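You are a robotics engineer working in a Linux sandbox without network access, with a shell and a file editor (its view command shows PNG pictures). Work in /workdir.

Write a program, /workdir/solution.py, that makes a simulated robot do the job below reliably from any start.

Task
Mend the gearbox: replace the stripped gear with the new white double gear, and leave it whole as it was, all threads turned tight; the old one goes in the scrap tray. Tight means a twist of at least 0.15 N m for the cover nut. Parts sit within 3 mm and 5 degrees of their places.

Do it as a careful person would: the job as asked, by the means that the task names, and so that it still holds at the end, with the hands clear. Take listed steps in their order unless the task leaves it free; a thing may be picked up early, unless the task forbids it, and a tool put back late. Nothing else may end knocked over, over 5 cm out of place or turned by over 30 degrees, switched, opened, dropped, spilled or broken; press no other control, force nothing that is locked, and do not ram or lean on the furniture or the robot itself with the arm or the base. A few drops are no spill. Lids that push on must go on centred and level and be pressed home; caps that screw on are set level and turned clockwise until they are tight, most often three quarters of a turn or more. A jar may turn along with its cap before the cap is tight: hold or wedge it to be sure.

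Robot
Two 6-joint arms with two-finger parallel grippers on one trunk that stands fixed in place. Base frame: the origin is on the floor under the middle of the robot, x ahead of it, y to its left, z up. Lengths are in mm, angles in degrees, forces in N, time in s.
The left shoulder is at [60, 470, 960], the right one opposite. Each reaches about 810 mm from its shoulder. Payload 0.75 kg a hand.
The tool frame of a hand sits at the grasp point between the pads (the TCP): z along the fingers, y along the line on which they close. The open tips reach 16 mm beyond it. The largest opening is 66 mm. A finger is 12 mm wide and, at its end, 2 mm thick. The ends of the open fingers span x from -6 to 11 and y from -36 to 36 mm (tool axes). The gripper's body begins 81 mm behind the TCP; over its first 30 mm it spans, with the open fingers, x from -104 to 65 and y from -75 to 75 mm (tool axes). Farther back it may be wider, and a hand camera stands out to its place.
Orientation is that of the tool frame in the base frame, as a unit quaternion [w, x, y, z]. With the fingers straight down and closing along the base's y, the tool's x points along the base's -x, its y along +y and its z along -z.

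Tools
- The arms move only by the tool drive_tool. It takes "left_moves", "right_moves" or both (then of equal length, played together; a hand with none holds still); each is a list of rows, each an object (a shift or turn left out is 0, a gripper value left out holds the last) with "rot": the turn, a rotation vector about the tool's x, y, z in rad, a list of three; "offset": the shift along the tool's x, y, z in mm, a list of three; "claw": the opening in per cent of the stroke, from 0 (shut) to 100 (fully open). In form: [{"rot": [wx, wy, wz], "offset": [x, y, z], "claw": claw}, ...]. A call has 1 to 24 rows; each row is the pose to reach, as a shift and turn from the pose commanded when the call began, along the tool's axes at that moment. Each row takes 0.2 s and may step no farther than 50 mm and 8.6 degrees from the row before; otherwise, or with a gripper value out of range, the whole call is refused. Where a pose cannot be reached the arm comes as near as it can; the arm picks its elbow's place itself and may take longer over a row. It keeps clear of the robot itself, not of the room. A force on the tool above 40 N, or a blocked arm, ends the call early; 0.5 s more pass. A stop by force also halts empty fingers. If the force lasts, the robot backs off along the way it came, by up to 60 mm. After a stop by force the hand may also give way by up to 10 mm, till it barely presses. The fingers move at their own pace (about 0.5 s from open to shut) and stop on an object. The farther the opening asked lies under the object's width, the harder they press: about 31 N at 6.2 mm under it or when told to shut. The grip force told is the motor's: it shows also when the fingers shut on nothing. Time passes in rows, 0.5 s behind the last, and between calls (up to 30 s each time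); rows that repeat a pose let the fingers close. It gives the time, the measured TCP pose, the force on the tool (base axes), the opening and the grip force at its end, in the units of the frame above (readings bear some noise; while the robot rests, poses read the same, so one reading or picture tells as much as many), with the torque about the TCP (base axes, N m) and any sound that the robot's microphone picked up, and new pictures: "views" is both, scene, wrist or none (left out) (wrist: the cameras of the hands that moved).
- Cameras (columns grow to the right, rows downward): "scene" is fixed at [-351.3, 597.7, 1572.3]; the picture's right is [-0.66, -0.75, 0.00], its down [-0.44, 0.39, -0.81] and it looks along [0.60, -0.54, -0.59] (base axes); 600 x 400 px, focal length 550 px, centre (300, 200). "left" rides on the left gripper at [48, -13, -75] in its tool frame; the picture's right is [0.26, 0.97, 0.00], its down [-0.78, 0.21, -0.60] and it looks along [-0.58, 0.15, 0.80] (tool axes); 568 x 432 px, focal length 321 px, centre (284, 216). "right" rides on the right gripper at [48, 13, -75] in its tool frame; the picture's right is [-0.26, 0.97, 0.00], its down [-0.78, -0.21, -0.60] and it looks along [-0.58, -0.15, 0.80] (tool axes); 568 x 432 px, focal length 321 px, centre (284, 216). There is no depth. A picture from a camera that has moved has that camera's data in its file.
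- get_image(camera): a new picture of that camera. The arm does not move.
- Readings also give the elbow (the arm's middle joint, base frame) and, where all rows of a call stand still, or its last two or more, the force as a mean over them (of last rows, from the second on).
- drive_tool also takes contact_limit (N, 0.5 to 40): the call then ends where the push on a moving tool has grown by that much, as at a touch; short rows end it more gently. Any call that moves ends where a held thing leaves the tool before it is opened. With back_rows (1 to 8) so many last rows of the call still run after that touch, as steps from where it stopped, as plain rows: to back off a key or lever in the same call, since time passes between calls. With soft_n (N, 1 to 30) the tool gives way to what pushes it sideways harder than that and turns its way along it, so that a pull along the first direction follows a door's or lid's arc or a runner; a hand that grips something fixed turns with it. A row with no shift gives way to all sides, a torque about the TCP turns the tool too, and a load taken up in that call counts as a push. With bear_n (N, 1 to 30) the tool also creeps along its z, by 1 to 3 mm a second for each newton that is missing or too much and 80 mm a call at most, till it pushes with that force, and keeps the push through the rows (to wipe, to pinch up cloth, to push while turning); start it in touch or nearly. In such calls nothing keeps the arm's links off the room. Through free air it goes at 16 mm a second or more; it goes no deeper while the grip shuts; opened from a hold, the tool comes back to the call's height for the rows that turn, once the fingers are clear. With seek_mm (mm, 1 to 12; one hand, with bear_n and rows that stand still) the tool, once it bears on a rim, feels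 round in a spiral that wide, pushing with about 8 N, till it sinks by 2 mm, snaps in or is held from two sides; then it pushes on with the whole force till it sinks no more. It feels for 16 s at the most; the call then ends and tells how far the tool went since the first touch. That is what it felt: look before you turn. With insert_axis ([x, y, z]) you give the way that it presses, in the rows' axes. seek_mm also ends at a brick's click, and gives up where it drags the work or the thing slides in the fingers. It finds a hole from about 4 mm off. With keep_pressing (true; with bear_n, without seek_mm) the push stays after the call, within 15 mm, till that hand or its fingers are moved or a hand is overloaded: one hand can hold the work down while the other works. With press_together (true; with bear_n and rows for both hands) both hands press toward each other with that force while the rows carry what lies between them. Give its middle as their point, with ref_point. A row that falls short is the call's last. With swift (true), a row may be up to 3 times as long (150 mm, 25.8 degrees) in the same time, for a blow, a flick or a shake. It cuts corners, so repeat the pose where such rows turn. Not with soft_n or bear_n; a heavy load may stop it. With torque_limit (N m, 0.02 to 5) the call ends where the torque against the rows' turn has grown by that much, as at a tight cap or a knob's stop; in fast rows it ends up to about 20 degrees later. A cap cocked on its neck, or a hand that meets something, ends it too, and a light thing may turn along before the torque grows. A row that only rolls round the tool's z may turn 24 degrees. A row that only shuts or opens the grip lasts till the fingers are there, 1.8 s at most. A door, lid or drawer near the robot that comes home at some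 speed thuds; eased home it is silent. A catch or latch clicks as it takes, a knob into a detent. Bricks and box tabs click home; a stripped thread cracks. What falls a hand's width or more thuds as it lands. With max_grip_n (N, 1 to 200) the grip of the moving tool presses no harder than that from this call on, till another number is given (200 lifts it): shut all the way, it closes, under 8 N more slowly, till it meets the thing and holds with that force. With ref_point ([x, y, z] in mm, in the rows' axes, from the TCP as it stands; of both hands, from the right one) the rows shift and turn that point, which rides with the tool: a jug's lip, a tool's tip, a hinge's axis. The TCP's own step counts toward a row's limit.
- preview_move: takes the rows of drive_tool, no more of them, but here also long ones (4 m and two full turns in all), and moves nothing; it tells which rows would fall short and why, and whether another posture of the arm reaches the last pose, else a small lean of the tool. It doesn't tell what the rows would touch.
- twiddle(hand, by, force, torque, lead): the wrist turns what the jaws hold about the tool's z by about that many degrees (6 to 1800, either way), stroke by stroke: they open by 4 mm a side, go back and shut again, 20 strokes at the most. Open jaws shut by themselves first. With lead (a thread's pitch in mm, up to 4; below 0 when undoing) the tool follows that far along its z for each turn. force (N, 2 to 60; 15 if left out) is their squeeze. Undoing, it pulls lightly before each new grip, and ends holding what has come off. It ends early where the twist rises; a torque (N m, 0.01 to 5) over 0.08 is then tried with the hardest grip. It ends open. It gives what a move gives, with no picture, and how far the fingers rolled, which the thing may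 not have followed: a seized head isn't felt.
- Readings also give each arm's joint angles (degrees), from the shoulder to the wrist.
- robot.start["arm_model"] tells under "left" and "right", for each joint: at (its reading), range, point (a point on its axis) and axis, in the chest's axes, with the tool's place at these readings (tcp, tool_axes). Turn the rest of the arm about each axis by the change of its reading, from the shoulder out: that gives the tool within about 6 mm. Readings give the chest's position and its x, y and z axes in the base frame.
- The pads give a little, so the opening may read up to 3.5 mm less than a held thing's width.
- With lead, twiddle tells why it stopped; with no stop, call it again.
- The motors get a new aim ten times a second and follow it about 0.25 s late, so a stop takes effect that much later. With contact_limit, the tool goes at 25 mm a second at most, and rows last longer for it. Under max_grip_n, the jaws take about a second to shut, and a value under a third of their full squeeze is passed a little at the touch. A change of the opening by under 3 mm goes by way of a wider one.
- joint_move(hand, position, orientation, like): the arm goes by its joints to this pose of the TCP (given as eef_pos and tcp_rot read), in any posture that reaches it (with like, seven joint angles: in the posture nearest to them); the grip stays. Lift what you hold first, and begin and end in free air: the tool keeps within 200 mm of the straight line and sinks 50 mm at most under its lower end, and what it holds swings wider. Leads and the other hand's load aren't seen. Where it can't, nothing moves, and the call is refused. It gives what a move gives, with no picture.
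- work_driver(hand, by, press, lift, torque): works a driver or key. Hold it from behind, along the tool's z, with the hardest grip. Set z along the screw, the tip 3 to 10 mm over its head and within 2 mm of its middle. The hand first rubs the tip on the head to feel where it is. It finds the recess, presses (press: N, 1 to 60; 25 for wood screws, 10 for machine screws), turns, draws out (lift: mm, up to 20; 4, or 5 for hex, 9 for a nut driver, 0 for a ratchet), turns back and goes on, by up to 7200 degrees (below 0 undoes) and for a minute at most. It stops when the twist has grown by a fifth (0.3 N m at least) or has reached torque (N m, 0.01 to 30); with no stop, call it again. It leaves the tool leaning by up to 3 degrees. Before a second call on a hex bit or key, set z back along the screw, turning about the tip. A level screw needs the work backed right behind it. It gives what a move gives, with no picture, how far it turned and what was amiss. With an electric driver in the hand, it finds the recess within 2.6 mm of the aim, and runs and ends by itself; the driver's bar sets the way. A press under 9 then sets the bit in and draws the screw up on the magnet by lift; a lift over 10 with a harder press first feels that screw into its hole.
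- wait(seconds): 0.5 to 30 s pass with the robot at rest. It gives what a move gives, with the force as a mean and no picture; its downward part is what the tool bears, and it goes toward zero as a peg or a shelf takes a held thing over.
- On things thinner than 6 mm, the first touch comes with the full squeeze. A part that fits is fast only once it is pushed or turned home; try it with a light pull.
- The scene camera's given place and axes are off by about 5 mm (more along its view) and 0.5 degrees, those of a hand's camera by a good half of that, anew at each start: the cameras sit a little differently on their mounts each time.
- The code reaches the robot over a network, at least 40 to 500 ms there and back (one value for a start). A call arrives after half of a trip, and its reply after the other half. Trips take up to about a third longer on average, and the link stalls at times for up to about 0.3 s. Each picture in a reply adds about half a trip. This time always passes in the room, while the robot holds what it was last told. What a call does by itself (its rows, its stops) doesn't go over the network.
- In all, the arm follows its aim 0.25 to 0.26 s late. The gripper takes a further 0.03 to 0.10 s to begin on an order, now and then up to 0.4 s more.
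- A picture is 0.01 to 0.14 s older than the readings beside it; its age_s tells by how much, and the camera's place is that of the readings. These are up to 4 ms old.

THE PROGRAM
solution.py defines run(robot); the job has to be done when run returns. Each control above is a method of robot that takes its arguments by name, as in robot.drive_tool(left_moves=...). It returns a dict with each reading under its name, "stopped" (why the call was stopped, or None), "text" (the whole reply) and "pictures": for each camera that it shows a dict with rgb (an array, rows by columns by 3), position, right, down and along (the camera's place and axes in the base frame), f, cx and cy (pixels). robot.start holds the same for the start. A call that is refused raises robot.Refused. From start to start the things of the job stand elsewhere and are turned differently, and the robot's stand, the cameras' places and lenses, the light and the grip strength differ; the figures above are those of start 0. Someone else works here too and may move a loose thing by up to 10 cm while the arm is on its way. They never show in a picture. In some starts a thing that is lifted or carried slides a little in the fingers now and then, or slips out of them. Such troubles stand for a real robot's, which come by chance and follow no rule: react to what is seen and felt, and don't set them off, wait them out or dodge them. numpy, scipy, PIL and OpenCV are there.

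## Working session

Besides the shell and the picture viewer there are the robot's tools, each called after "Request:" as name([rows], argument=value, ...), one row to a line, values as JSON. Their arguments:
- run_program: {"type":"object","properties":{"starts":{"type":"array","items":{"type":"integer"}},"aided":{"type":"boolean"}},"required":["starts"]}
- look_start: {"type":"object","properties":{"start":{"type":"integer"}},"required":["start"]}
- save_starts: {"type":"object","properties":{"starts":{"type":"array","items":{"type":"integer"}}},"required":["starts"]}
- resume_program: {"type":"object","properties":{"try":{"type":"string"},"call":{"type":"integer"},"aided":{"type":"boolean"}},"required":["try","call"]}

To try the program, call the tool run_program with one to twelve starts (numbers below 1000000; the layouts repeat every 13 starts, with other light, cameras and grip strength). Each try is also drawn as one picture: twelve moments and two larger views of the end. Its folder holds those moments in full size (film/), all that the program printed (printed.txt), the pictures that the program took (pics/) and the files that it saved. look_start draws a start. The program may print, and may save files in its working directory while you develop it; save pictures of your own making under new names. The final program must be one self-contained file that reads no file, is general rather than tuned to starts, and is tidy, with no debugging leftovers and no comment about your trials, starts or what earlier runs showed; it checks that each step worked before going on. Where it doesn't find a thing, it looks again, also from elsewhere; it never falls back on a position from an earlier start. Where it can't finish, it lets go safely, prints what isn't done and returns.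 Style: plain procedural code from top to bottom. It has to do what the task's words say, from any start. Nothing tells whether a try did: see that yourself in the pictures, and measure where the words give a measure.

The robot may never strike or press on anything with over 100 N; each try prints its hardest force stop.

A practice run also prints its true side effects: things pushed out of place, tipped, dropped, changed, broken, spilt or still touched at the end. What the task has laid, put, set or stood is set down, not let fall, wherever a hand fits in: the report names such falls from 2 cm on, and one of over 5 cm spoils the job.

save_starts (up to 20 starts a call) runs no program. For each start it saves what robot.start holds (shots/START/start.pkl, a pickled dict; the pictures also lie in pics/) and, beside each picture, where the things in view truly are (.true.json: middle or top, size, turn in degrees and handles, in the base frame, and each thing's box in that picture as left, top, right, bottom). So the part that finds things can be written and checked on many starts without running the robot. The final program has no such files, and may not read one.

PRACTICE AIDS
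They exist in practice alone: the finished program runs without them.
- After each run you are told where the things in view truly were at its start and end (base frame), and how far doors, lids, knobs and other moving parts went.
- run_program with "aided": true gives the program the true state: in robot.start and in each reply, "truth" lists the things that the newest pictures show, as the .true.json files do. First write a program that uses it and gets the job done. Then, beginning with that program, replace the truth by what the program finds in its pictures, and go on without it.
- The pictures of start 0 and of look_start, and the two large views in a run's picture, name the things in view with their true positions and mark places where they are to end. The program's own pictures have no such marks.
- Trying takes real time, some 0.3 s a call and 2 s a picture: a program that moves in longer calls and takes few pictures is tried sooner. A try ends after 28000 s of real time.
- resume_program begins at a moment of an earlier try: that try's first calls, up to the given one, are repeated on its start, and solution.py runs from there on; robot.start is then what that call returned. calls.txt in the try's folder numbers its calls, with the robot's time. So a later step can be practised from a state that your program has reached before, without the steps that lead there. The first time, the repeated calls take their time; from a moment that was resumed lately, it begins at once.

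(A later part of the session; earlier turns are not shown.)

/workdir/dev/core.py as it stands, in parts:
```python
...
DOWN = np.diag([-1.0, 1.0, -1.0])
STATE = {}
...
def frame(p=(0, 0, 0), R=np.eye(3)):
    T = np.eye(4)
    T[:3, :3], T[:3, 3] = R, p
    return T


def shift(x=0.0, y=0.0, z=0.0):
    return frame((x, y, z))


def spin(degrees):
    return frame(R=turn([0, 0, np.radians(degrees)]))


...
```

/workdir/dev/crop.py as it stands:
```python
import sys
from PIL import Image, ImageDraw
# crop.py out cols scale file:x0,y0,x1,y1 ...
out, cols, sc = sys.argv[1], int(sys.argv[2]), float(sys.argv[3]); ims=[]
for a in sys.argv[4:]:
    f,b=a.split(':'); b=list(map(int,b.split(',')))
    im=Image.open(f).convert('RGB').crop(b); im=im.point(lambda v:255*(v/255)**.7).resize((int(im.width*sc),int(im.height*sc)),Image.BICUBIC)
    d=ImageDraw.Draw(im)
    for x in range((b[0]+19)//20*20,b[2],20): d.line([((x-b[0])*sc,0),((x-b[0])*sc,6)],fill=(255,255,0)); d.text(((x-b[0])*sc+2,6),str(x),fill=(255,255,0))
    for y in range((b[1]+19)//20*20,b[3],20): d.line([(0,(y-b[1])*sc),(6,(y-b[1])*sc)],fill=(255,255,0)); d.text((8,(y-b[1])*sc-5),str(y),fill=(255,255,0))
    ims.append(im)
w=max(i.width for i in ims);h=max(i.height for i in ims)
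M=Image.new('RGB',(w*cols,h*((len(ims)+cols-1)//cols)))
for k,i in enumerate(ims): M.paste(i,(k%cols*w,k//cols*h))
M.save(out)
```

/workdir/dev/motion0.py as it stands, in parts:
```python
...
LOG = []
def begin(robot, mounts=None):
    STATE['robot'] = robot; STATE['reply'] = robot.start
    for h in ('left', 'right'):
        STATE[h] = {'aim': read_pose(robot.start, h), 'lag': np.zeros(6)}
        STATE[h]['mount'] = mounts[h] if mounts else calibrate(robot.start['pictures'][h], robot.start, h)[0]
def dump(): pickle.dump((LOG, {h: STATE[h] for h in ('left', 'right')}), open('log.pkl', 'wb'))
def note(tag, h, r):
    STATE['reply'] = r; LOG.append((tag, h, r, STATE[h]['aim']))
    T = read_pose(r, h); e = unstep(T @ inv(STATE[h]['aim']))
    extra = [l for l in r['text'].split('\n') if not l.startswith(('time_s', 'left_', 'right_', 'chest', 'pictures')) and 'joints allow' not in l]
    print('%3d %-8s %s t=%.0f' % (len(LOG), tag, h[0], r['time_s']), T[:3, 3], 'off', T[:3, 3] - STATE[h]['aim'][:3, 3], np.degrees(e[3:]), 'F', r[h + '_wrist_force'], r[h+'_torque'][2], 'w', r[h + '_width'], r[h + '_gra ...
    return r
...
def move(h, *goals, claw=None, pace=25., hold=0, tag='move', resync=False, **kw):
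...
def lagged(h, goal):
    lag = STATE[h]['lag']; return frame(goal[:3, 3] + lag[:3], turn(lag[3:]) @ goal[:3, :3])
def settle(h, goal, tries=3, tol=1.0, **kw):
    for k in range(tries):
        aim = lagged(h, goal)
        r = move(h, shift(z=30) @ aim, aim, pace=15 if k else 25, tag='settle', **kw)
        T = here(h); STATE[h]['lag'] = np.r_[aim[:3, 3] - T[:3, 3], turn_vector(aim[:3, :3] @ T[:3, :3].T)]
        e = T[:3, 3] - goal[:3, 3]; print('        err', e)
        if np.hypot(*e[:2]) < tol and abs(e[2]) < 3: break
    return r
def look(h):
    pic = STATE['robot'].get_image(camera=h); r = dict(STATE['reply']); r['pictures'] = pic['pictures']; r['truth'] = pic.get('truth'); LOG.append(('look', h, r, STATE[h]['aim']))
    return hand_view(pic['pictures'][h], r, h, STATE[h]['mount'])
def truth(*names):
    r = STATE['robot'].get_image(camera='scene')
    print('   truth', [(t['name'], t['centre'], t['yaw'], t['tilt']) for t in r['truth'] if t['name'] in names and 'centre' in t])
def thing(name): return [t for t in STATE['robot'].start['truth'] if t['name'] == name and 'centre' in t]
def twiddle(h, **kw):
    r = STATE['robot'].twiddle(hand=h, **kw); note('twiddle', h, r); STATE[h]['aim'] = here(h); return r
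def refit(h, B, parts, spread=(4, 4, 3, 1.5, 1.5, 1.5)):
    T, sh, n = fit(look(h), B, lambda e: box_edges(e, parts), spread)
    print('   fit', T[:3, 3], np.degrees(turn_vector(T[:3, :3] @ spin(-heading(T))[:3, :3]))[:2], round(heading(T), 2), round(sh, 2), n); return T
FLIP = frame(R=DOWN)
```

View /workdir/pics/m.png

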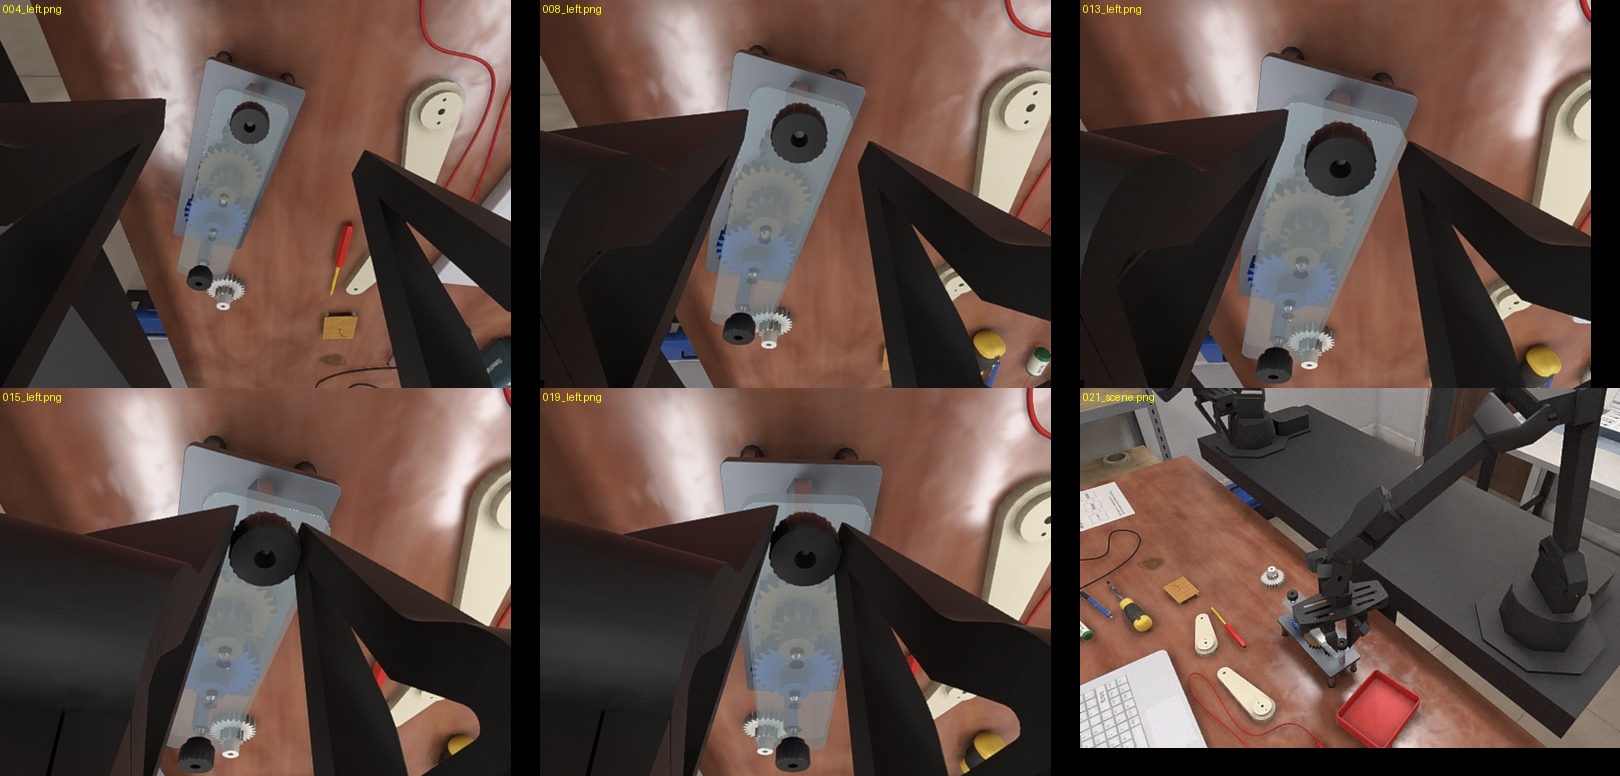

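```bash
cd /workdir; cat > dev/ex5.py <<'E'
def put(h, goal, claw):
    move(h, shift(z=50) @ lagged(h, goal), views='none')
    move(h, shift(z=-8) @ lagged(h, goal), pace=6, tag='down'); look(h)
    move(h, STATE[h]['aim'], claw=claw, hold=3, tag='open'); look(h)
    move(h, shift(z=70) @ STATE[h]['aim']); look(h)
def run(robot):
  try:
    begin(robot); h = 'left'
    fr = thing('gearbox frame')[0]; B = shift(*fr['centre'][:2], 765) @ spin(fr['yaw'])
    parts = {('nut', 76), ('nut', -76), 'cover', 'middle', 'blue'}
    move('right', frame([250, -250, 1000], DOWN))
    settle(h, B @ shift(-95, 0, 130) @ FLIP, tries=1)
    B = refit(h, B, parts, (6, 6, 4, 3, 3, 3))
    for x, spot in ((-76, (250, 300)), (76, (215, 110))):
        G = FLIP if x < 0 else spin(90) @ FLIP
        settle(h, B @ shift(x, 0, 90) @ G, claw=60, tries=1)
        B = refit(h, B, parts)
        settle(h, B @ shift(x, 0, 65) @ G)
        B = refit(h, B, parts)
        for k in range(4):
            r = twiddle(h, by=-1800, lead=-1.0); truth('gearbox frame', 'cover nut')
            if k == 0: print(r['text'])
            look(h)
            if r[h + '_width'] < 24: break
        parts.discard(('nut', x))
        move(h, shift(z=50) @ STATE[h]['aim']); look(h)
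        goal = B @ shift(x, 0, 65) @ G; goal[:3, 3] = *spot, goal[2, 3] - 90
        move(h, shift(z=130) @ goal)
        put(h, goal, 60)
        move(h, shift(z=140) @ goal)
    truth('gearbox frame', 'cover nut')
    settle(h, B @ shift(-70, 0, 130) @ FLIP, tries=1, claw=100)
    B = refit(h, B, parts, (6, 6, 4, 3, 3, 3))
  finally: dump()
E
cat dev/core.py dev/models.py dev/motion0.py dev/ex5.py > solution.py
```

```text
(no output)
```

Request:
run_program(starts=[4], aided=true)

```text
start 4: the program ran to its end; ended at 283 s after 54 calls; force stops 0; side effects: none; picture: runs/009_start4/film.png
truly, at the start (base frame, mm): gearbox frame middle [313.0, 184.0, 769.0], turned -108.0 degrees; pinion middle [327.0, 226.0, 772.0], turned -108.0 degrees; white double gear middle [291.0, -39.0, 737.0], turned 156.0 degrees; blue gear middle [303.0, 153.0, 789.0], turned -108.0 degrees; gearbox cover middle [313.0, 184.0, 806.0], turned -108.0 degrees; cover nut middle [336.0, 256.0, 817.0], turned -108.0 degrees; cover nut middle [290.0, 111.0, 817.0], turned -108.0 degrees; stripped gear middle [316.0, 189.0, 783.0], turned -108.0 degrees; scrap tray top [342.0, 367.0, 724.0], turned -80.0 degrees; insulated screwdriver middle [444.0, 17.0, 726.0], turned 180.0 degrees; short link middle [489.0, 9.0, 728.0], turned -110.0 degrees; circuit board middle [470.0, -140.0, 726.0], turned -85.0 degrees; long link middle [497.0, 180.0, 728.0], turned -82.0 degrees; scrap tray middle [342.0, 367.0, 734.0], turned -80.0 degrees; cross screwdriver middle [580.0, -180.0, 735.0], turned -86.0 degrees; printed wheel middle [472.0, 498.0, 760.0], turned to 0.0 degrees (shut 0.0, open 360.0)
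truly, at the end (base frame, mm): gearbox frame middle [309.0, 182.0, 769.0], turned -109.0 degrees; pinion middle [323.0, 224.0, 772.0], turned -108.0 degrees; white double gear middle [291.0, -39.0, 737.0], turned 156.0 degrees; blue gear middle [298.0, 152.0, 789.0], turned -109.0 degrees; gearbox cover middle [308.0, 182.0, 806.0], turned -109.0 degrees; cover nut middle [334.0, 254.0, 819.0], turned -74.0 degrees; cover nut middle [284.0, 110.0, 818.0], turned 126.0 degrees; stripped gear middle [312.0, 187.0, 783.0], turned -109.0 degrees; scrap tray top [342.0, 367.0, 724.0], turned -80.0 degrees; scrap tray middle [342.0, 367.0, 734.0], turned -80.0 degrees; long link middle [497.0, 180.0, 728.0], turned -82.0 degrees; test probe middle [454.0, 390.0, 726.0], turned -90.0 degrees; red meter lead middle [540.0, 235.0, 726.0]; insulated screwdriver middle [444.0, 17.0, 726.0], turned 180.0 degrees; short link middle [489.0, 9.0, 728.0], turned -110.0 degrees; circuit board middle [470.0, -140.0, 726.0], turned -85.0 degrees
truly, parts that move: printed wheel turns from 0 (shut) to 360 (open) degrees: 0 at the start, 0 to 0 on the way, 0 at the end; space bar slides from 0 (shut) to 2 (open) mm: -0 at the start, -0 to -0 on the way, -0 at the end
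3 w 31.4 14.1 the jaws are shut, and hold nothing ['fingers rolled: 0.0', 'strokes: 0', 'stopped: the jaws are shut, and hold nothing']
   truth [('gearbox frame', [316.0, 182.0, 769.0], -105.0, 0), ('cover nut', [336.0, 255.0, 819.0], -70.0, 0), ('cover nut', [296.0, 108.0, 818.0], 126.0, 0)]
 33 twiddle  l t=267 [288.5 103.4 825.7] off [0. 0. 0.] [-0.  0. -0.] F [0.8, -0.9, 1.1] -0.05 w 31.4 14.1 the jaws are shut, and hold nothing ['fingers rolled: 0.0', 'strokes: 0', 'stopped: the jaws are shut, and hold nothing']
   truth [('gearbox frame', [316.0, 182.0, 769.0], -105.0, 0), ('cover nut', [336.0, 255.0, 819.0], -70.0, 0), ('cover nut', [296.0, 108.0, 818.0], 127.0, 0)]
 35 move     l t=269 [285.9 108.8 860.7] off [ -2.6   5.4 -15. ] [1.77 0.93 0.14] F [0.4, 0.3, -3.1] 0.02 w 0.0 18.2  
 37 move     l t=272 [216.8 111.5 859.8] off [ 1.8   1.5  -9.13] [1.17 0.25 0.65] F [3.4, -5.8, -1.6] 0.04 w 0.0 18.1  
 38 move     l t=273 [216.3 107.  792.6] off [ 3.07 -0.38  3.18] [-0.15 -0.12  0.39] F [1.2, -1.4, 2.6] 0.05 w 0.0 18.1  
 39 down     l t=275 [216.5 106.  769.4] off [ 3.27 -1.38 37.98] [-0.28 -0.21  0.27] F [0.9, -1.3, 2.0] 0.04 w 0.0 18.4  ["left hand out of reach, approached as far as the arm can: row 5 (row 5: the arm would meet the robot's body; short by 6.0 mm and 0.0 degrees)"]
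 41 open     l t=277 [216.7 106.7 768.9] off [ 0.2  0.7 -0.5] [ 0.09 -0.13  0.12] F [1.6, -2.2, 1.9] 0.03 w 39.9 0.0  
 43 move     l t=278 [216.3 107.6 768.6] off [ -0.2   1.6 -70.8] [ 0.31 -0.17  0.12] F [0.2, -2.4, 0.8] 0.0 w 39.9 0.0 stopped in row 2 (left hand): the arm was blocked (arm near the robot's body); the commanded pose is now the measured one ["left hand out of reach, approached as far as the arm can: row 1 (row 1: the arm would meet the robot's body; short by 13.0 mm and 0.0 degrees)", 'stops so far: 1', "stopped in row 2 (left hand): the arm was blocked (arm near the robot's body); the commanded pose is now the measured one"]
 45 move     l t=279 [212.5 112.4 867.6] off [ -2.5    2.4  -11.33] [ 0.98  0.4  -0.05] F [0.1, 1.1, -4.4] -0.04 w 39.9 0.0  ['stops so far: 1']
   truth [('gearbox frame', [309.0, 182.0, 769.0], -109.0, 0), ('cover nut', [334.0, 254.0, 819.0], -74.0, 0), ('cover nut', [284.0, 110.0, 818.0], 126.0, 0)]
 46 settle   l t=283 [334.9 238.2 902.1] off [-0.52 -1.94  5.53] [-1.06 -0.09  0.05] F [0.0, -1.0, 2.7] 0.04 w 66.0 0.1  ['stops so far: 1']
        err [-2.29 -4.56  6.02]
   fit [312.41 182.54 762.11] [ 0.29 -2.56] -111.52 0.76 320
```

```bash
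cd /workdir; cut -c1-330 runs/009_start4/printed.txt | head -75
```

```text
  1 move     r t=3 [ 252.6 -247.6  999. ] off [ 2.6  2.4 -1. ] [0.34 0.11 0.11] F [3.5, 4.9, 1.4] -0.04 w 66.0 0.0  
  2 settle   l t=7 [345.8 274.6 899.5] off [3.44 0.25 4.5 ] [ 0.08 -0.51  0.34] F [1.3, 0.4, 2.2] 0.01 w 66.0 0.1  
        err [3.44 0.25 4.5 ]
   fit [315.79 185.56 760.22] [ 1.16 -2.31] -110.19 0.79 444
  4 settle   l t=8 [339.6 254.  852.6] off [ 4.66 -0.79  4.48] [ 0.06 -0.2   0.04] F [1.3, -0.5, 2.7] 0.0 w 39.9 0.2  
        err [ 1.22 -1.04 -0.02]
   fit [313.26 182.91 761.96] [ 0.97 -2.06] -110.61 0.77 368
  6 settle   l t=10 [336.9 252.9 828.5] off [ 3.9  -0.8   3.89] [-0.09 -0.36  0.31] F [1.2, -0.5, 3.2] 0.05 w 39.9 0.0  
        err [-0.77 -0.01 -0.58]
   fit [312.15 181.63 762.01] [ 0.59 -2.16] -110.71 0.75 359
  8 twiddle  l t=84 [335.9 254.1 839.1] off [ 2.9   0.4  14.49] [   4.71    2.6  -141.25] F [-0.4, -0.4, -0.1] -0.02 w 65.7 0.0  ['fingers rolled: -760.0', 'strokes: 5']
   truth [('gearbox frame', [313.0, 184.0, 769.0], -108.0, 0), ('cover nut', [336.0, 256.0, 819.0], -72.0, 0), ('cover nut', [290.0, 112.0, 817.0], -108.0, 0)]
time_s: 84.2
left_eef_pos: [335.9, 254.1, 839.1]
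left_tcp_rot: [-0.018, 0.809, -0.588, 0.007]
left_wrist_force: [-0.4, -0.4, -0.1]
left_mean force: [1.09, -0.75, -0.17]
left_torque: [0.01, 0.0, -0.02]
left_width: 65.7
left_grasp_force: 0.0
left_joint angles: [39.2, 12.9, 0.0, 119.0, -2.8, 47.4, 149.0]
left_elbow: [157.1, 391.2, 1239.0]
right_eef_pos: [251.0, -250.8, 998.4]
right_tcp_rot: [0.0, 0.0, 1.0, 0.003]
right_wrist_force: [0.4, 0.2, -0.1]
right_mean force: [-0.23, 0.09, -0.08]
right_torque: [0.02, 0.0, -0.02]
right_width: 66.0
right_grasp_force: 0.1
right_joint angles: [48.8, -11.6, 0.0, 114.7, 0.3, 76.8, 48.7]
right_elbow: [59.0, -471.9, 1266.2]
chest position: [0.1, 0.1, 959.8]
chest axes: [[1.0, 0.0, 0.0], [0.0, 1.0, 0.0], [0.0, 0.0, 1.0]]
fingers rolled: -760.0
strokes: 5
 10 twiddle  l t=120 [339.4 251.8 841.8] off [ 3.5 -2.3  2.7] [   6.94    2.52 -179.74] F [-0.5, -0.4, 4.1] 0.01 w 0.0 9.1 the grip shut on nothing ['fingers rolled: 0.0', 'strokes: 0', 'stopped: the grip shut on nothing']
   truth [('gearbox frame', [313.0, 184.0, 769.0], -108.0, 0), ('cover nut', [336.0, 256.0, 819.0], -73.0, 0), ('cover nut', [290.0, 112.0, 817.0], -108.0, 0)]
 12 move     l t=122 [336.8 254.5 879.8] off [ -2.6   2.7 -12. ] [1.29 1.19 0.03] F [-0.6, -0.4, -3.7] -0.01 w 0.0 9.3  
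 14 move     l t=124 [252.  300.8 866.4] off [ 2.   0.8 -2.3] [0.83 0.49 0.71] F [3.3, -3.7, -1.3] 0.01 w 0.0 8.9  
 15 move     l t=125 [247.8 297.7 788.2] off [ 1.7  -3.1   3.39] [-0.34 -0.89  0.17] F [0.6, -0.8, 2.9] 0.01 w 0.0 8.4  
 16 down     l t=127 [248.2 297.7 767.4] off [ 2.1  -3.1  40.59] [-0.34 -0.89 -0.15] F [0.9, -1.8, 3.5] 0.02 w 0.0 8.2  ["left hand out of reach, approached as far as the arm can: row 5 (row 5: the arm would meet the robot's body; short by 9.0 mm and 0.0 degrees)"]
 18 open     l t=128 [247.9 298.  767.1] off [-0.3  0.3 -0.3] [0.09 0.06 0.  ] F [-0.1, 0.6, 1.8] 0.04 w 39.9 0.0  
 20 move     l t=130 [242.2 302.7 827.6] off [-6.   5.  -9.8] [ 1.38  1.64 -0.12] F [0.0, 0.5, -5.2] -0.02 w 39.9 0.0  
 22 move     l t=131 [245.9 304.2 869.4] off [-4.1  4.2 -9.3] [ 1.4   1.3  -0.17] F [-0.9, 0.8, -4.1] -0.01 w 39.9 0.2  
 23 settle   l t=134 [279.3 112.3 845.6] off [ 1.32  1.86 -0.71] [0.37 0.45 0.08] F [1.1, -0.8, 1.8] 0.01 w 39.9 0.1  
        err [-2.58  2.66 -4.6 ]
   fit [318.56 177.66 766.63] [-1.31 -4.81] -110.45 0.6 229
 25 settle   l t=136 [287.  108.7 831. ] off [ 1.77  2.62 -0.49] [0.11 0.54 0.24] F [0.8, -2.5, 2.8] 0.05 w 39.9 0.1  
        err [0.45 0.76 0.22]
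   fit [317.69 177.41 765.13] [ 0.09 -2.23] -110.54 0.75 211
 27 twiddle  l t=260 [288.4 103.3 825.7] off [ 3.17 -2.78 -5.79] [ -9.14   3.38 101.56] F [-0.1, -1.3, 2.1] -0.06 w 31.4 23.5 the grip shut on nothing ['fingers rolled: -241.0', 'strokes: 7', 'stopped: the grip shut on nothing']
   truth [('gearbox frame', [316.0, 182.0, 769.0], -105.0, 0), ('cover nut', [336.0, 255.0, 819.0], -70.0, 0), ('cover nut', [296.0, 108.0, 818.0], 126.0, 0)]
time_s: 260.1
left_eef_pos: [288.4, 103.3, 825.7]
left_tcp_rot: [0.022, -0.652, 0.757, -0.04]
left_wrist_force: [-0.1, -1.3, 2.1]
left_mean force: [-0.3, -1.1, 1.89]
left_torque: [-0.09, 0.19, -0.06]
left_width: 31.4
left_grasp_force: 23.5
left_joint angles: [59.6, 24.8, 0.0, 102.7, -4.4, 48.4, 143.8]
left_elbow: [151.0, 314.9, 1206.9]
right_eef_pos: [251.0, -250.8, 998.6]
right_tcp_rot: [0.0, 0.0, 1.0, 0.003]
right_wrist_force: [0.0, 0.1, -0.3]
right_mean force: [-0.03, -0.08, -0.02]
right_torque: [0.01, -0.01, -0.03]
right_width: 66.0
right_grasp_force: 0.0
right_joint angles: [48.8, -11.6, 0.0, 114.7, 0.3, 76.8, 48.7]
right_elbow: [59.0, -471.9, 1266.2]
chest position: [0.1, 0.1, 959.8]
chest axes: [[1.0, 0.0, 0.0], [0.0, 1.0, 0.0], [0.0, 0.0, 1.0]]
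fingers rolled: -241.0
strokes: 7
```

```bash
cd /workdir; cat >> dev/motion0.py <<'E'
def roll(h): return STATE['reply'][h + '_joint angles'][6] * (1 if h == 'right' else -1)
def rolls(h, plan, tag='roll', **kw):
    rows = [{'rot': [0, 0, float(np.radians(a))], 'claw': c} for a, c in plan]
    r = STATE['robot'].drive_tool(**{h + '_moves': rows}, **kw); STATE[h]['aim'] = STATE[h]['aim'] @ spin(plan[-1][0]); note(tag, h, r)
    print('      j', r[h + '_joint angles']); return r
def ramp(a, b, s): 
    n = int(np.ceil(abs(b - a) / s)); return [a + (b - a) * k / n for k in range(1, n + 1)]
def seen(*names):
    print('   truth', [(t['name'][-5:], t['centre'], t['yaw'], t['tilt']) for t in LOG[-1][2]['truth'] if t['name'] in names and 'centre' in t])
E
cat > dev/ex6.py <<'E'
def run(robot):
  try:
    begin(robot); h = 'left'
    fr = thing('gearbox frame')[0]; B = shift(*fr['centre'][:2], 765) @ spin(fr['yaw'])
    swift = fr['centre'][1] < 100
    parts = {('nut', 76), ('nut', -76), 'cover', 'middle', 'blue'}
    move('right', frame([250, -250, 1000], DOWN))
    settle(h, B @ shift(-95, 0, 130) @ FLIP, tries=1)
    B = refit(h, B, parts, (6, 6, 4, 3, 3, 3))
    x = -76; G = FLIP
    settle(h, B @ shift(x, 0, 90) @ G, claw=60, tries=1)
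    B = refit(h, B, parts)
    settle(h, B @ shift(x, 0, 65) @ G)
    B = refit(h, B, parts)
    rolls(h, [(a, 50) for a in ramp(0, 165 - roll(h), 23.9)])
    for k in range(11):
        if swift:
            try: rolls(h, [(0, 0)] * 2 + [(a, 0) for a in ramp(0, -330, 48)] + [(-330, 0), (-330, 50), (-330, 50)] + [(a, 50) for a in ramp(-330, 0, 70)] + [(0, 50)], swift=True)
            except robot.Refused as e: print(e); swift = False
        if not swift:
            rolls(h, [(0, 0)] + [(a, 0) for a in ramp(0, -330, 23.9)] + [(-330, 50)])
            rolls(h, [(a, 50) for a in ramp(0, 330, 23.9)])
        look(h); seen('gearbox frame', 'cover nut')
        if k in (2, 5): move(h, shift(z=2.7) @ STATE[h]['aim'])
        t = [t for t in LOG[-1][2]['truth'] if t['name'] == 'cover nut' and t['centre'][1] > fr['centre'][1]]
        if t and (t[0]['tilt'] > 10 or t[0]['centre'][2] < 815): break
  finally: dump()
E
cat dev/core.py dev/models.py dev/motion0.py dev/ex6.py > solution.py
```

```text
(no output)
```

Request:
run_program(starts=[4,1], aided=true)

```text
start 4: the program ran to its end; ended at 97 s after 43 calls; force stops 0; side effects: none; picture: runs/010_start4/film.png
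truly, at the start (base frame, mm): gearbox frame middle [313.0, 184.0, 769.0], turned -108.0 degrees; pinion middle [327.0, 226.0, 772.0], turned -108.0 degrees; white double gear middle [291.0, -39.0, 737.0], turned 156.0 degrees; blue gear middle [303.0, 153.0, 789.0], turned -108.0 degrees; gearbox cover middle [313.0, 184.0, 806.0], turned -108.0 degrees; cover nut middle [336.0, 256.0, 817.0], turned -108.0 degrees; cover nut middle [290.0, 111.0, 817.0], turned -108.0 degrees; stripped gear middle [316.0, 189.0, 783.0], turned -108.0 degrees; scrap tray top [342.0, 367.0, 724.0], turned -80.0 degrees; insulated screwdriver middle [444.0, 17.0, 726.0], turned 180.0 degrees; short link middle [489.0, 9.0, 728.0], turned -110.0 degrees; circuit board middle [470.0, -140.0, 726.0], turned -85.0 degrees; long link middle [497.0, 180.0, 728.0], turned -82.0 degrees; scrap tray middle [342.0, 367.0, 734.0], turned -80.0 degrees; cross screwdriver middle [580.0, -180.0, 735.0], turned -86.0 degrees; printed wheel middle [472.0, 498.0, 760.0], turned to 0.0 degrees (shut 0.0, open 360.0)
truly, at the end (base frame, mm): gearbox frame middle [312.0, 186.0, 769.0], turned -106.0 degrees; pinion middle [324.0, 228.0, 772.0], turned -106.0 degrees; white double gear middle [291.0, -39.0, 737.0], turned 156.0 degrees; blue gear middle [303.0, 155.0, 789.0], turned -106.0 degrees; gearbox cover middle [312.0, 186.0, 806.0], turned -106.0 degrees; cover nut middle [333.0, 259.0, 823.0], turned 99.0 degrees; cover nut middle [291.0, 113.0, 817.0], turned -106.0 degrees; stripped gear middle [315.0, 191.0, 783.0], turned -106.0 degrees; scrap tray top [342.0, 367.0, 724.0], turned -80.0 degrees; scrap tray middle [342.0, 367.0, 734.0], turned -80.0 degrees; test probe middle [454.0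, 390.0, 726.0], turned -90.0 degrees; long link middle [497.0, 180.0, 728.0], turned -82.0 degrees; red meter lead middle [540.0, 235.0, 726.0]; insulated screwdriver middle [444.0, 17.0, 726.0], turned 180.0 degrees; short link middle [489.0, 9.0, 728.0], turned -110.0 degrees; space bar middle [676.0, 181.0, 739.0], slid to -0.0 (shut 0.0, open 2.0)
truly, parts that move: printed wheel turns from 0 (shut) to 360 (open) degrees: 0 at the start, 0 to 0 on the way, 0 at the end; space bar slides from 0 (shut) to 2 (open) mm: -0 at the start, -0 to -0 on the way, -0 at the end
 0.36] F [-0.1, -0.2, -0.9] -0.01 w 33.7 0.0  
 29 roll     l t=63 [334.1 255.5 827.1] off [ 0.66  1.66 -2.49] [ 0.55  0.19 -0.61] F [0.5, -0.5, -0.1] -0.05 w 32.7 0.0  
      j [39.3, 14.3, 0.0, 120.0, -3.1, 45.4, 164.7]
 30 roll     l t=66 [334.2 255.3 827.1] off [ 0.76  1.46 -2.49] [0.37 0.26 0.83] F [-0.6, 1.4, -0.5] 0.03 w 32.7 0.1  
      j [39.2, 14.3, 0.0, 120.0, -2.9, 45.3, -164.2]
   truth [('frame', [312.0, 186.0, 769.0], -106.0, 0), ('r nut', [333.0, 259.0, 823.0], -71.0, 0), ('r nut', [291.0, 113.0, 817.0], -106.0, 0)]
 32 roll     l t=70 [334.  255.4 827.3] off [ 0.56  1.56 -2.29] [0.54 0.18 0.06] F [1.2, -1.3, -0.2] 0.02 w 33.7 0.0  
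      j [39.3, 14.3, 0.0, 119.9, -3.0, 45.4, 165.2]
 33 roll     l t=74 [334.3 254.9 827.3] off [ 0.86  1.06 -2.29] [0.45 0.13 0.72] F [1.4, -0.7, -1.0] -0.06 w 33.7 0.1  
      j [39.4, 14.2, 0.0, 120.0, -3.1, 45.3, -164.0]
   truth [('frame', [312.0, 186.0, 769.0], -106.0, 0), ('r nut', [333.0, 259.0, 823.0], -122.0, 0), ('r nut', [291.0, 113.0, 817.0], -106.0, 0)]
 35 roll     l t=78 [334.1 255.3 827.4] off [ 0.66  1.46 -2.19] [ 0.55  0.19 -0.35] F [0.8, -0.4, -0.8] -0.09 w 33.7 0.1  
      j [39.3, 14.2, 0.0, 120.0, -3.0, 45.4, 164.8]
 36 roll     l t=82 [334.3 255.4 827.5] off [ 0.86  1.56 -2.09] [0.56 0.1  0.72] F [-0.7, 0.5, -0.4] -0.01 w 33.7 0.1  
      j [39.4, 14.2, 0.0, 119.9, -3.2, 45.4, -163.9]
   truth [('frame', [312.0, 186.0, 769.0], -106.0, 0), ('r nut', [333.0, 259.0, 823.0], -176.0, 0), ('r nut', [291.0, 113.0, 817.0], -106.0, 0)]
 38 roll     l t=86 [334.1 254.9 827.5] off [ 0.66  1.06 -2.09] [ 0.49  0.08 -0.1 ] F [0.4, -0.8, 0.7] 0.0 w 32.7 0.1  
      j [39.4, 14.2, 0.0, 119.9, -3.0, 45.4, 165.0]
 39 roll     l t=90 [334.5 255.1 827.7] off [ 1.06  1.26 -1.89] [0.49 0.24 0.14] F [-1.0, 0.3, -0.2] -0.01 w 32.7 0.1  
      j [39.3, 14.2, 0.0, 119.9, -3.0, 45.4, -164.8]
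   truth [('frame', [312.0, 186.0, 769.0], -106.0, 0), ('r nut', [333.0, 259.0, 823.0], 152.0, 0), ('r nut', [291.0, 113.0, 817.0], -106.0, 0)]
 41 roll     l t=94 [334.4 255.2 828. ] off [ 0.96  1.36 -1.59] [ 0.5   0.34 -0.2 ] F [-1.1, 0.7, 0.2] -0.04 w 32.7 0.1  
      j [39.2, 14.2, 0.0, 119.9, -2.9, 45.6, 164.7]
 42 roll     l t=97 [335.4 254.4 828. ] off [ 1.96  0.56 -1.59] [ 0.26 -0.18  0.83] F [1.5, -1.7, 0.3] 0.05 w 32.7 0.0  
      j [39.3, 14.2, 0.0, 119.8, -3.1, 45.2, -164.0]
   truth [('frame', [312.0, 186.0, 769.0], -106.0, 0), ('r nut', [333.0, 259.0, 823.0], 99.0, 0), ('r nut', [291.0, 113.0, 817.0], -106.0, 0)]

start 1: the program ran to its end; ended at 98 s after 44 calls; force stops 0; side effects: none; picture: runs/010_start1/film.png
truly, at the start (base frame, mm): gearbox frame middle [338.0, 27.0, 769.0], turned -68.0 degrees; pinion middle [321.0, 68.0, 772.0], turned -68.0 degrees; white double gear middle [353.0, -154.0, 737.0], turned -25.0 degrees; blue gear middle [350.0, -3.0, 789.0], turned -68.0 degrees; gearbox cover middle [338.0, 27.0, 806.0], turned -68.0 degrees; cover nut middle [309.0, 97.0, 817.0], turned -68.0 degrees; cover nut middle [366.0, -44.0, 817.0], turned -68.0 degrees; stripped gear middle [336.0, 33.0, 783.0], turned -68.0 degrees; scrap tray top [402.0, 241.0, 724.0], turned -83.0 degrees; insulated screwdriver middle [494.0, -133.0, 726.0], turned 180.0 degrees; scrap tray middle [402.0, 241.0, 734.0], turned -83.0 degrees; short link middle [539.0, -141.0, 728.0], turned -110.0 degrees; circuit board middle [520.0, -290.0, 726.0], turned -85.0 degrees; test probe middle [504.0, 240.0, 726.0], turned -90.0 degrees; printed wheel middle [522.0, 348.0, 760.0], turned to 0.0 degrees (shut 0.0, open 360.0);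 long link middle [547.0, 30.0, 728.0], turned -82.0 degrees
truly, at the end (base frame, mm): gearbox frame middle [338.0, 30.0, 769.0], turned -66.0 degrees; pinion middle [320.0, 70.0, 772.0], turned -66.0 degrees; white double gear middle [353.0, -154.0, 737.0], turned -25.0 degrees; blue gear middle [351.0, 1.0, 789.0], turned -66.0 degrees; gearbox cover middle [338.0, 30.0, 806.0], turned -66.0 degrees; cover nut middle [307.0, 99.0, 823.0], turned 163.0 degrees; cover nut middle [369.0, -40.0, 817.0], turned -66.0 degrees; stripped gear middle [337.0, 36.0, 783.0], turned -66.0 degrees; scrap tray top [402.0, 241.0, 724.0], turned -83.0 degrees; scrap tray middle [402.0, 241.0, 734.0], turned -83.0 degrees; test probe middle [504.0, 240.0, 726.0], turned -90.0 degrees; long link middle [547.0, 30.0, 728.0], turned -82.0 degrees; insulated screwdriver middle [494.0, -133.0, 726.0], turned 180.0 degrees; red meter lead middle [590.0, 85.0, 726.0]; short link middle [539.0, -141.0, 728.0], turned -110.0 degrees; circuit board middle [520.0, -290.0, 726.0], turned -85.0 degrees
truly, parts that move: printed wheel turns from 0 (shut) to 360 (open) degrees: 0 at the start, 0 to 0 on the way, 0 at the end
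27.8] off [ 1.28 -0.42 -0.67] [-0.03 -0.3   0.38] F [-0.3, -1.6, -0.7] 0.04 w 32.6 0.0  
 29 roll     l t=63 [306.5  99.3 828.6] off [0.68 0.78 0.13] [ 0.25  0.03 -0.38] F [1.0, -0.2, 0.6] 0.0 w 32.6 0.1  
      j [55.7, 28.8, 0.0, 94.8, 1.7, 56.8, 164.4]
 30 roll     l t=67 [306.6  99.2 828.6] off [0.78 0.68 0.13] [ 0.41 -0.09  0.84] F [-0.6, 0.6, 0.5] 0.02 w 32.6 0.1  
      j [55.8, 28.8, 0.0, 94.8, 1.6, 56.8, -164.3]
   truth [('frame', [338.0, 30.0, 769.0], -66.0, 0), ('r nut', [308.0, 99.0, 823.0], -19.0, 0), ('r nut', [369.0, -40.0, 817.0], -66.0, 0)]
 32 roll     l t=71 [307.3  99.5 828.3] off [ 1.48  0.98 -0.17] [ 0.22 -0.23 -0.05] F [-0.1, 1.9, 0.2] -0.06 w 32.8 0.0  
      j [55.7, 28.8, 0.0, 94.9, 1.6, 56.5, 164.8]
 33 roll     l t=75 [305.8  98.8 828.3] off [-0.02  0.28 -0.17] [ 0.26 -0.16  0.59] F [-0.2, 1.2, 0.4] -0.04 w 32.8 0.0  
      j [55.9, 28.8, 0.0, 94.9, 1.6, 56.6, -164.5]
   truth [('frame', [338.0, 30.0, 769.0], -66.0, 0), ('r nut', [308.0, 99.0, 823.0], -68.0, 0), ('r nut', [369.0, -40.0, 817.0], -66.0, 0)]
 35 roll     l t=79 [306.3  99.3 828.1] off [ 0.48  0.78 -0.37] [ 0.38 -0.2  -0.31] F [-1.0, 1.4, 0.9] 0.02 w 33.6 0.1  
      j [55.8, 28.8, 0.0, 94.9, 1.6, 56.6, 164.7]
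 36 roll     l t=82 [306.1  98.7 828.2] off [ 0.28  0.18 -0.27] [ 0.2  -0.01  0.73] F [-1.1, 1.7, 0.3] 0.0 w 33.6 0.1  
      j [55.8, 28.8, 0.0, 94.9, 1.8, 56.6, -164.5]
   truth [('frame', [338.0, 30.0, 769.0], -66.0, 0), ('r nut', [308.0, 100.0, 823.0], -115.0, 0), ('r nut', [369.0, -40.0, 817.0], -66.0, 0)]
 38 roll     l t=87 [306.6  99.2 828. ] off [ 0.78  0.68 -0.47] [ 0.28 -0.13 -0.31] F [0.5, 0.1, -0.6] 0.01 w 33.0 0.0  
      j [55.8, 28.8, 0.0, 94.9, 1.6, 56.6, 164.6]
 39 roll     l t=90 [306.4  99.1 828.1] off [ 0.58  0.58 -0.37] [0.34 0.06 0.73] F [1.7, -2.2, 1.0] 0.01 w 33.0 0.0  
      j [55.8, 28.8, 0.0, 94.9, 1.7, 56.6, -164.5]
   truth [('frame', [338.0, 30.0, 769.0], -66.0, 0), ('r nut', [307.0, 99.0, 823.0], -155.0, 0), ('r nut', [369.0, -40.0, 817.0], -66.0, 0)]
 41 roll     l t=95 [305.6  99.4 828.1] off [-0.22  0.88 -0.37] [ 0.38 -0.2  -0.22] F [-0.8, 1.3, 0.2] 0.0 w 33.2 0.0  
      j [55.9, 28.8, 0.0, 94.9, 1.5, 56.7, 164.8]
 42 roll     l t=98 [306.4  98.9 828. ] off [ 0.58  0.38 -0.47] [ 0.2  -0.01  0.59] F [-0.1, -0.4, -0.9] -0.01 w 33.2 0.0  
      j [55.8, 28.8, 0.0, 94.9, 1.7, 56.5, -164.6]
   truth [('frame', [338.0, 30.0, 769.0], -66.0, 0), ('r nut', [307.0, 99.0, 823.0], 163.0, 0), ('r nut', [369.0, -40.0, 817.0], -66.0, 0)]
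```

```bash
cd /workdir; grep -v '^      j' runs/010_start1/printed.txt | cut -c1-200 | head -32; grep truth runs/010_start4/printed.txt | cut -c1-200; ls -la --time-style=full-iso runs/010_start1 runs/010_start4 | grep -v '^d.* \.\.$'; ls -l --time-style=full-iso runs/010_start4/pics/*.png | awk '{print $7,$9}'; cd runs/010_start1/pics; python3 /workdir/dev/crop.py /workdir/pics/m.png 4 1.6 $(ls 0*_left.png | tail -n +4 | sed -n '1p;3p;5p;7p;8p;9p;10p;12p' | sed 's/$/:180,70,420,290/')
```

```text
  1 move     r t=2 [ 251.1 -247.9  998.7] off [ 1.1  2.1 -1.3] [-0.34  0.34  0.11] F [4.0, 5.1, 1.4] -0.01 w 65.9 0.0  
  2 settle   l t=5 [304.2 114.5 903. ] off [ 1.79 -0.58  8.  ] [-0.7  -0.63  0.27] F [0.0, -0.8, 2.0] 0.02 w 65.9 0.0  
        err [ 1.79 -0.58  8.  ]
   fit [332.92  23.71 767.74] [-1.13  1.05] -68.59 0.83 444
  4 settle   l t=6 [307.   94.6 857.1] off [ 1.96 -2.22  8.28] [-0.43 -0.69  0.06] F [-0.2, -1.0, 2.6] 0.0 w 40.0 0.1  
        err [ 0.17 -1.64  0.28]
   fit [334.84  24.28 767.47] [-1.19  0.76] -68.44 0.8 399
  6 settle   l t=8 [307.   96.5 831.1] off [ 1.18 -2.02  8.03] [-0.5  -0.86 -0.14] F [0.9, -0.2, 3.1] 0.01 w 40.0 0.1  
        err [-0.78  0.2  -0.26]
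   fit [335.65  24.77 767.11] [-1.21  0.86] -68.39 0.77 361
  8 roll     l t=10 [306.4  97.2 827.8] off [ 0.58 -1.32  4.73] [-0.22 -0.47  0.49] F [-2.3, 2.4, 1.4] -0.01 w 33.0 0.1  
row 3 steps farther than a row can; nothing moved
  9 roll     l t=14 [307.6  97.8 828.1] off [ 1.78 -0.72  5.03] [-0.23 -0.47 -0.05] F [0.0, 1.8, 1.9] 0.0 w 33.0 0.0  
 10 roll     l t=18 [307.9  96.8 828. ] off [ 2.08 -1.72  4.93] [-0.47 -0.5   0.38] F [-0.3, -1.2, 3.3] 0.03 w 33.0 0.1  
   truth [('frame', [338.0, 27.0, 769.0], -68.0, 0), ('r nut', [309.0, 97.0, 818.0], -100.0, 0), ('r nut', [366.0, -44.0, 817.0], -68.0, 0)]
 12 roll     l t=22 [307.6  96.9 828.2] off [ 1.78 -1.62  5.13] [-0.39 -0.5  -0.04] F [-0.6, 1.0, 1.4] 0.01 w 33.0 0.1  
 13 roll     l t=26 [306.3  97.1 827.8] off [ 0.48 -1.42  4.73] [-0.32 -0.43  1.  ] F [0.0, -2.6, 4.7] 0.06 w 33.2 0.1  
   truth [('frame', [338.0, 27.0, 769.0], -68.0, 0), ('r nut', [309.0, 97.0, 819.0], -144.0, 0), ('r nut', [366.0, -44.0, 817.0], -68.0, 0)]
 15 roll     l t=30 [307.9  97.7 828.2] off [ 2.08 -0.82  5.13] [-0.39 -0.5  -0.04] F [-0.3, 0.5, 2.8] -0.02 w 32.5 0.1  
 16 roll     l t=34 [308.2  96.8 827.7] off [ 2.38 -1.72  4.63] [-0.47 -0.5   0.49] F [1.0, -0.8, 4.6] 0.01 w 32.6 0.2  
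   truth [('frame', [337.0, 27.0, 769.0], -68.0, 0), ('r nut', [309.0, 97.0, 820.0], 168.0, 0), ('r nut', [366.0, -44.0, 817.0], -68.0, 0)]
 18 move     l t=35 [308.1  96.9 827.7] off [ 2.28 -1.62  1.93] [-0.47 -0.5   0.49] F [1.3, -1.6, 2.9] 0.04 w 32.5 0.0  
 19 roll     l t=39 [307.4  97.5 828.1] off [ 1.58 -1.02  2.33] [-0.23 -0.47 -0.05] F [0.7, -2.1, 1.5] -0.01 w 32.8 0.0  
 20 roll     l t=42 [307.1  97.6 827.9] off [ 1.28 -0.92  2.13] [-0.18 -0.36  0.59] F [1.2, -0.5, 0.5] 0.01 w 32.8 0.2  
   truth [('frame', [337.0, 27.0, 769.0], -68.0, 0), ('r nut', [309.0, 97.0, 820.0], 118.0, 0), ('r nut', [366.0, -44.0, 817.0], -68.0, 0)]
 22 roll     l t=47 [307.5  97.9 828.4] off [ 1.68 -0.62  2.63] [-0.16 -0.38 -0.05] F [0.8, -1.3, 0.3] 0.0 w 32.6 0.1  
 23 roll     l t=50 [306.7  97.4 828. ] off [ 0.88 -1.12  2.23] [-0.14 -0.26  0.59] F [-0.8, 1.0, 1.0] -0.02 w 32.6 0.0  
   truth [('frame', [338.0, 27.0, 769.0], -68.0, 0), ('r nut', [309.0, 98.0, 821.0], 75.0, 0), ('r nut', [367.0, -43.0, 817.0], -68.0, 0)]
 25 roll     l t=55 [307.4  97.7 828.3] off [ 1.58 -0.82  2.53] [-0.2  -0.22 -0.3 ] F [-0.6, -0.9, -0.6] -0.04 w 32.6 0.0  
 26 roll     l t=58 [307.3  97.9 827.9] off [ 1.48 -0.62  2.13] [-0.13 -0.26  0.85] F [1.5, -1.7, 1.0] 0.0 w 32.6 0.2  
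   truth [('frame', [338.0, 27.0, 769.0], -68.0, 0), ('r nut', [309.0, 98.0, 822.0], 28.0, 0), ('r nut', [366.0, -43.0, 817.0], -68.0, 0)]
 28 move     l t=59 [307.1  98.1 827.8] off [ 1.28 -0.42 -0.67] [-0.03 -0.3   0.38] F [-0.3, -1.6, -0.7] 0.04 w 32.6 0.0  
   truth [('frame', [313.0, 184.0, 769.0], -108.0, 0), ('r nut', [336.0, 256.0, 818.0], -156.0, 0), ('r nut', [290.0, 111.0, 817.0], -108.0, 0)]
   truth [('frame', [313.0, 184.0, 769.0], -108.0, 0), ('r nut', [336.0, 256.0, 819.0], 156.0, 0), ('r nut', [290.0, 111.0, 817.0], -108.0, 0)]
   truth [('frame', [313.0, 184.0, 769.0], -108.0, 0), ('r nut', [336.0, 256.0, 820.0], 109.0, 0), ('r nut', [290.0, 112.0, 817.0], -108.0, 0)]
   truth [('frame', [313.0, 185.0, 769.0], -107.0, 0), ('r nut', [335.0, 257.0, 820.0], 66.0, 0), ('r nut', [290.0, 112.0, 817.0], -107.0, 0)]
   truth [('frame', [313.0, 185.0, 769.0], -107.0, 0), ('r nut', [335.0, 257.0, 821.0], 20.0, 0), ('r nut', [290.0, 112.0, 817.0], -107.0, 0)]
   truth [('frame', [313.0, 185.0, 769.0], -107.0, 0), ('r nut', [335.0, 257.0, 822.0], -24.0, 0), ('r nut', [291.0, 112.0, 817.0], -107.0, 0)]
   truth [('frame', [312.0, 186.0, 769.0], -106.0, 0), ('r nut', [333.0, 259.0, 823.0], -71.0, 0), ('r nut', [291.0, 113.0, 817.0], -106.0, 0)]
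   truth [('frame', [312.0, 186.0, 769.0], -106.0, 0), ('r nut', [333.0, 259.0, 823.0], -122.0, 0), ('r nut', [291.0, 113.0, 817.0], -106.0, 0)]
   truth [('frame', [312.0, 186.0, 769.0], -106.0, 0), ('r nut', [333.0, 259.0, 823.0], -176.0, 0), ('r nut', [291.0, 113.0, 817.0], -106.0, 0)]
   truth [('frame', [312.0, 186.0, 769.0], -106.0, 0), ('r nut', [333.0, 259.0, 823.0], 152.0, 0), ('r nut', [291.0, 113.0, 817.0], -106.0, 0)]
   truth [('frame', [312.0, 186.0, 769.0], -106.0, 0), ('r nut', [333.0, 259.0, 823.0], 99.0, 0), ('r nut', [291.0, 113.0, 817.0], -106.0, 0)]
runs/010_start1:
total 11712
drwxr-xr-x  4 agent agent     4096 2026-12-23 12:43:09.881216293 +0000 .
-rw-r--r--  1 agent agent      872 1970-01-01 00:00:00.000000000 +0000 calls.txt
drwxr-xr-x  2 agent agent     4096 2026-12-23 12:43:09.869216292 +0000 film
-rw-r--r--  1 agent agent  1467556 1970-01-01 00:00:00.000000000 +0000 film.png
-rw-r--r--  1 agent agent 10473316 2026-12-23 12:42:58.077215861 +0000 log.pkl
drwxr-xr-x  2 agent agent     4096 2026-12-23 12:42:58.053814108 +0000 pics
-rw-r--r--  1 agent agent     6534 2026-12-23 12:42:58.069215861 +0000 printed.txt
-rw-r--r--  1 agent agent    16701 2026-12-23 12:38:14.585326034 +0000 solution.py

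runs/010_start4:
total 11624
drwxr-xr-x  4 agent agent     4096 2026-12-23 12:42:54.877215744 +0000 .
-rw-r--r--  1 agent agent      873 1970-01-01 00:00:00.000000000 +0000 calls.txt
drwxr-xr-x  2 agent agent     4096 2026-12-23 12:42:54.869215744 +0000 film
-rw-r--r--  1 agent agent  1372991 1970-01-01 00:00:00.000000000 +0000 film.png
-rw-r--r--  1 agent agent 10475923 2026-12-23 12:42:31.785802074 +0000 log.pkl
drwxr-xr-x  2 agent agent     4096 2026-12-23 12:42:31.767929855 +0000 pics
-rw-r--r--  1 agent agent     6564 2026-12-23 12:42:31.781214900 +0000 printed.txt
-rw-r--r--  1 agent agent    16701 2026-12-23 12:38:13.007413488 +0000 solution.py
00:00:00.000000000 runs/010_start4/pics/000_left.png
00:00:00.000000000 runs/010_start4/pics/000_right.png
00:00:00.000000000 runs/010_start4/pics/000_scene.png
00:00:00.000000000 runs/010_start4/pics/004_left.png
00:00:00.000000000 runs/010_start4/pics/006_left.png
00:00:00.000000000 runs/010_start4/pics/008_left.png
00:00:00.000000000 runs/010_start4/pics/013_left.png
00:00:00.000000000 runs/010_start4/pics/017_left.png
00:00:00.000000000 runs/010_start4/pics/021_left.png
00:00:00.000000000 runs/010_start4/pics/026_left.png
00:00:00.000000000 runs/010_start4/pics/030_left.png
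00:00:00.000000000 runs/010_start4/pics/034_left.png
00:00:00.000000000 runs/010_start4/pics/039_left.png
00:00:00.000000000 runs/010_start4/pics/043_left.png
00:00:00.000000000 runs/010_start4/pics/047_left.png
00:00:00.000000000 runs/010_start4/pics/051_left.png
00:00:00.000000000 runs/010_start4/pics/055_left.png
```

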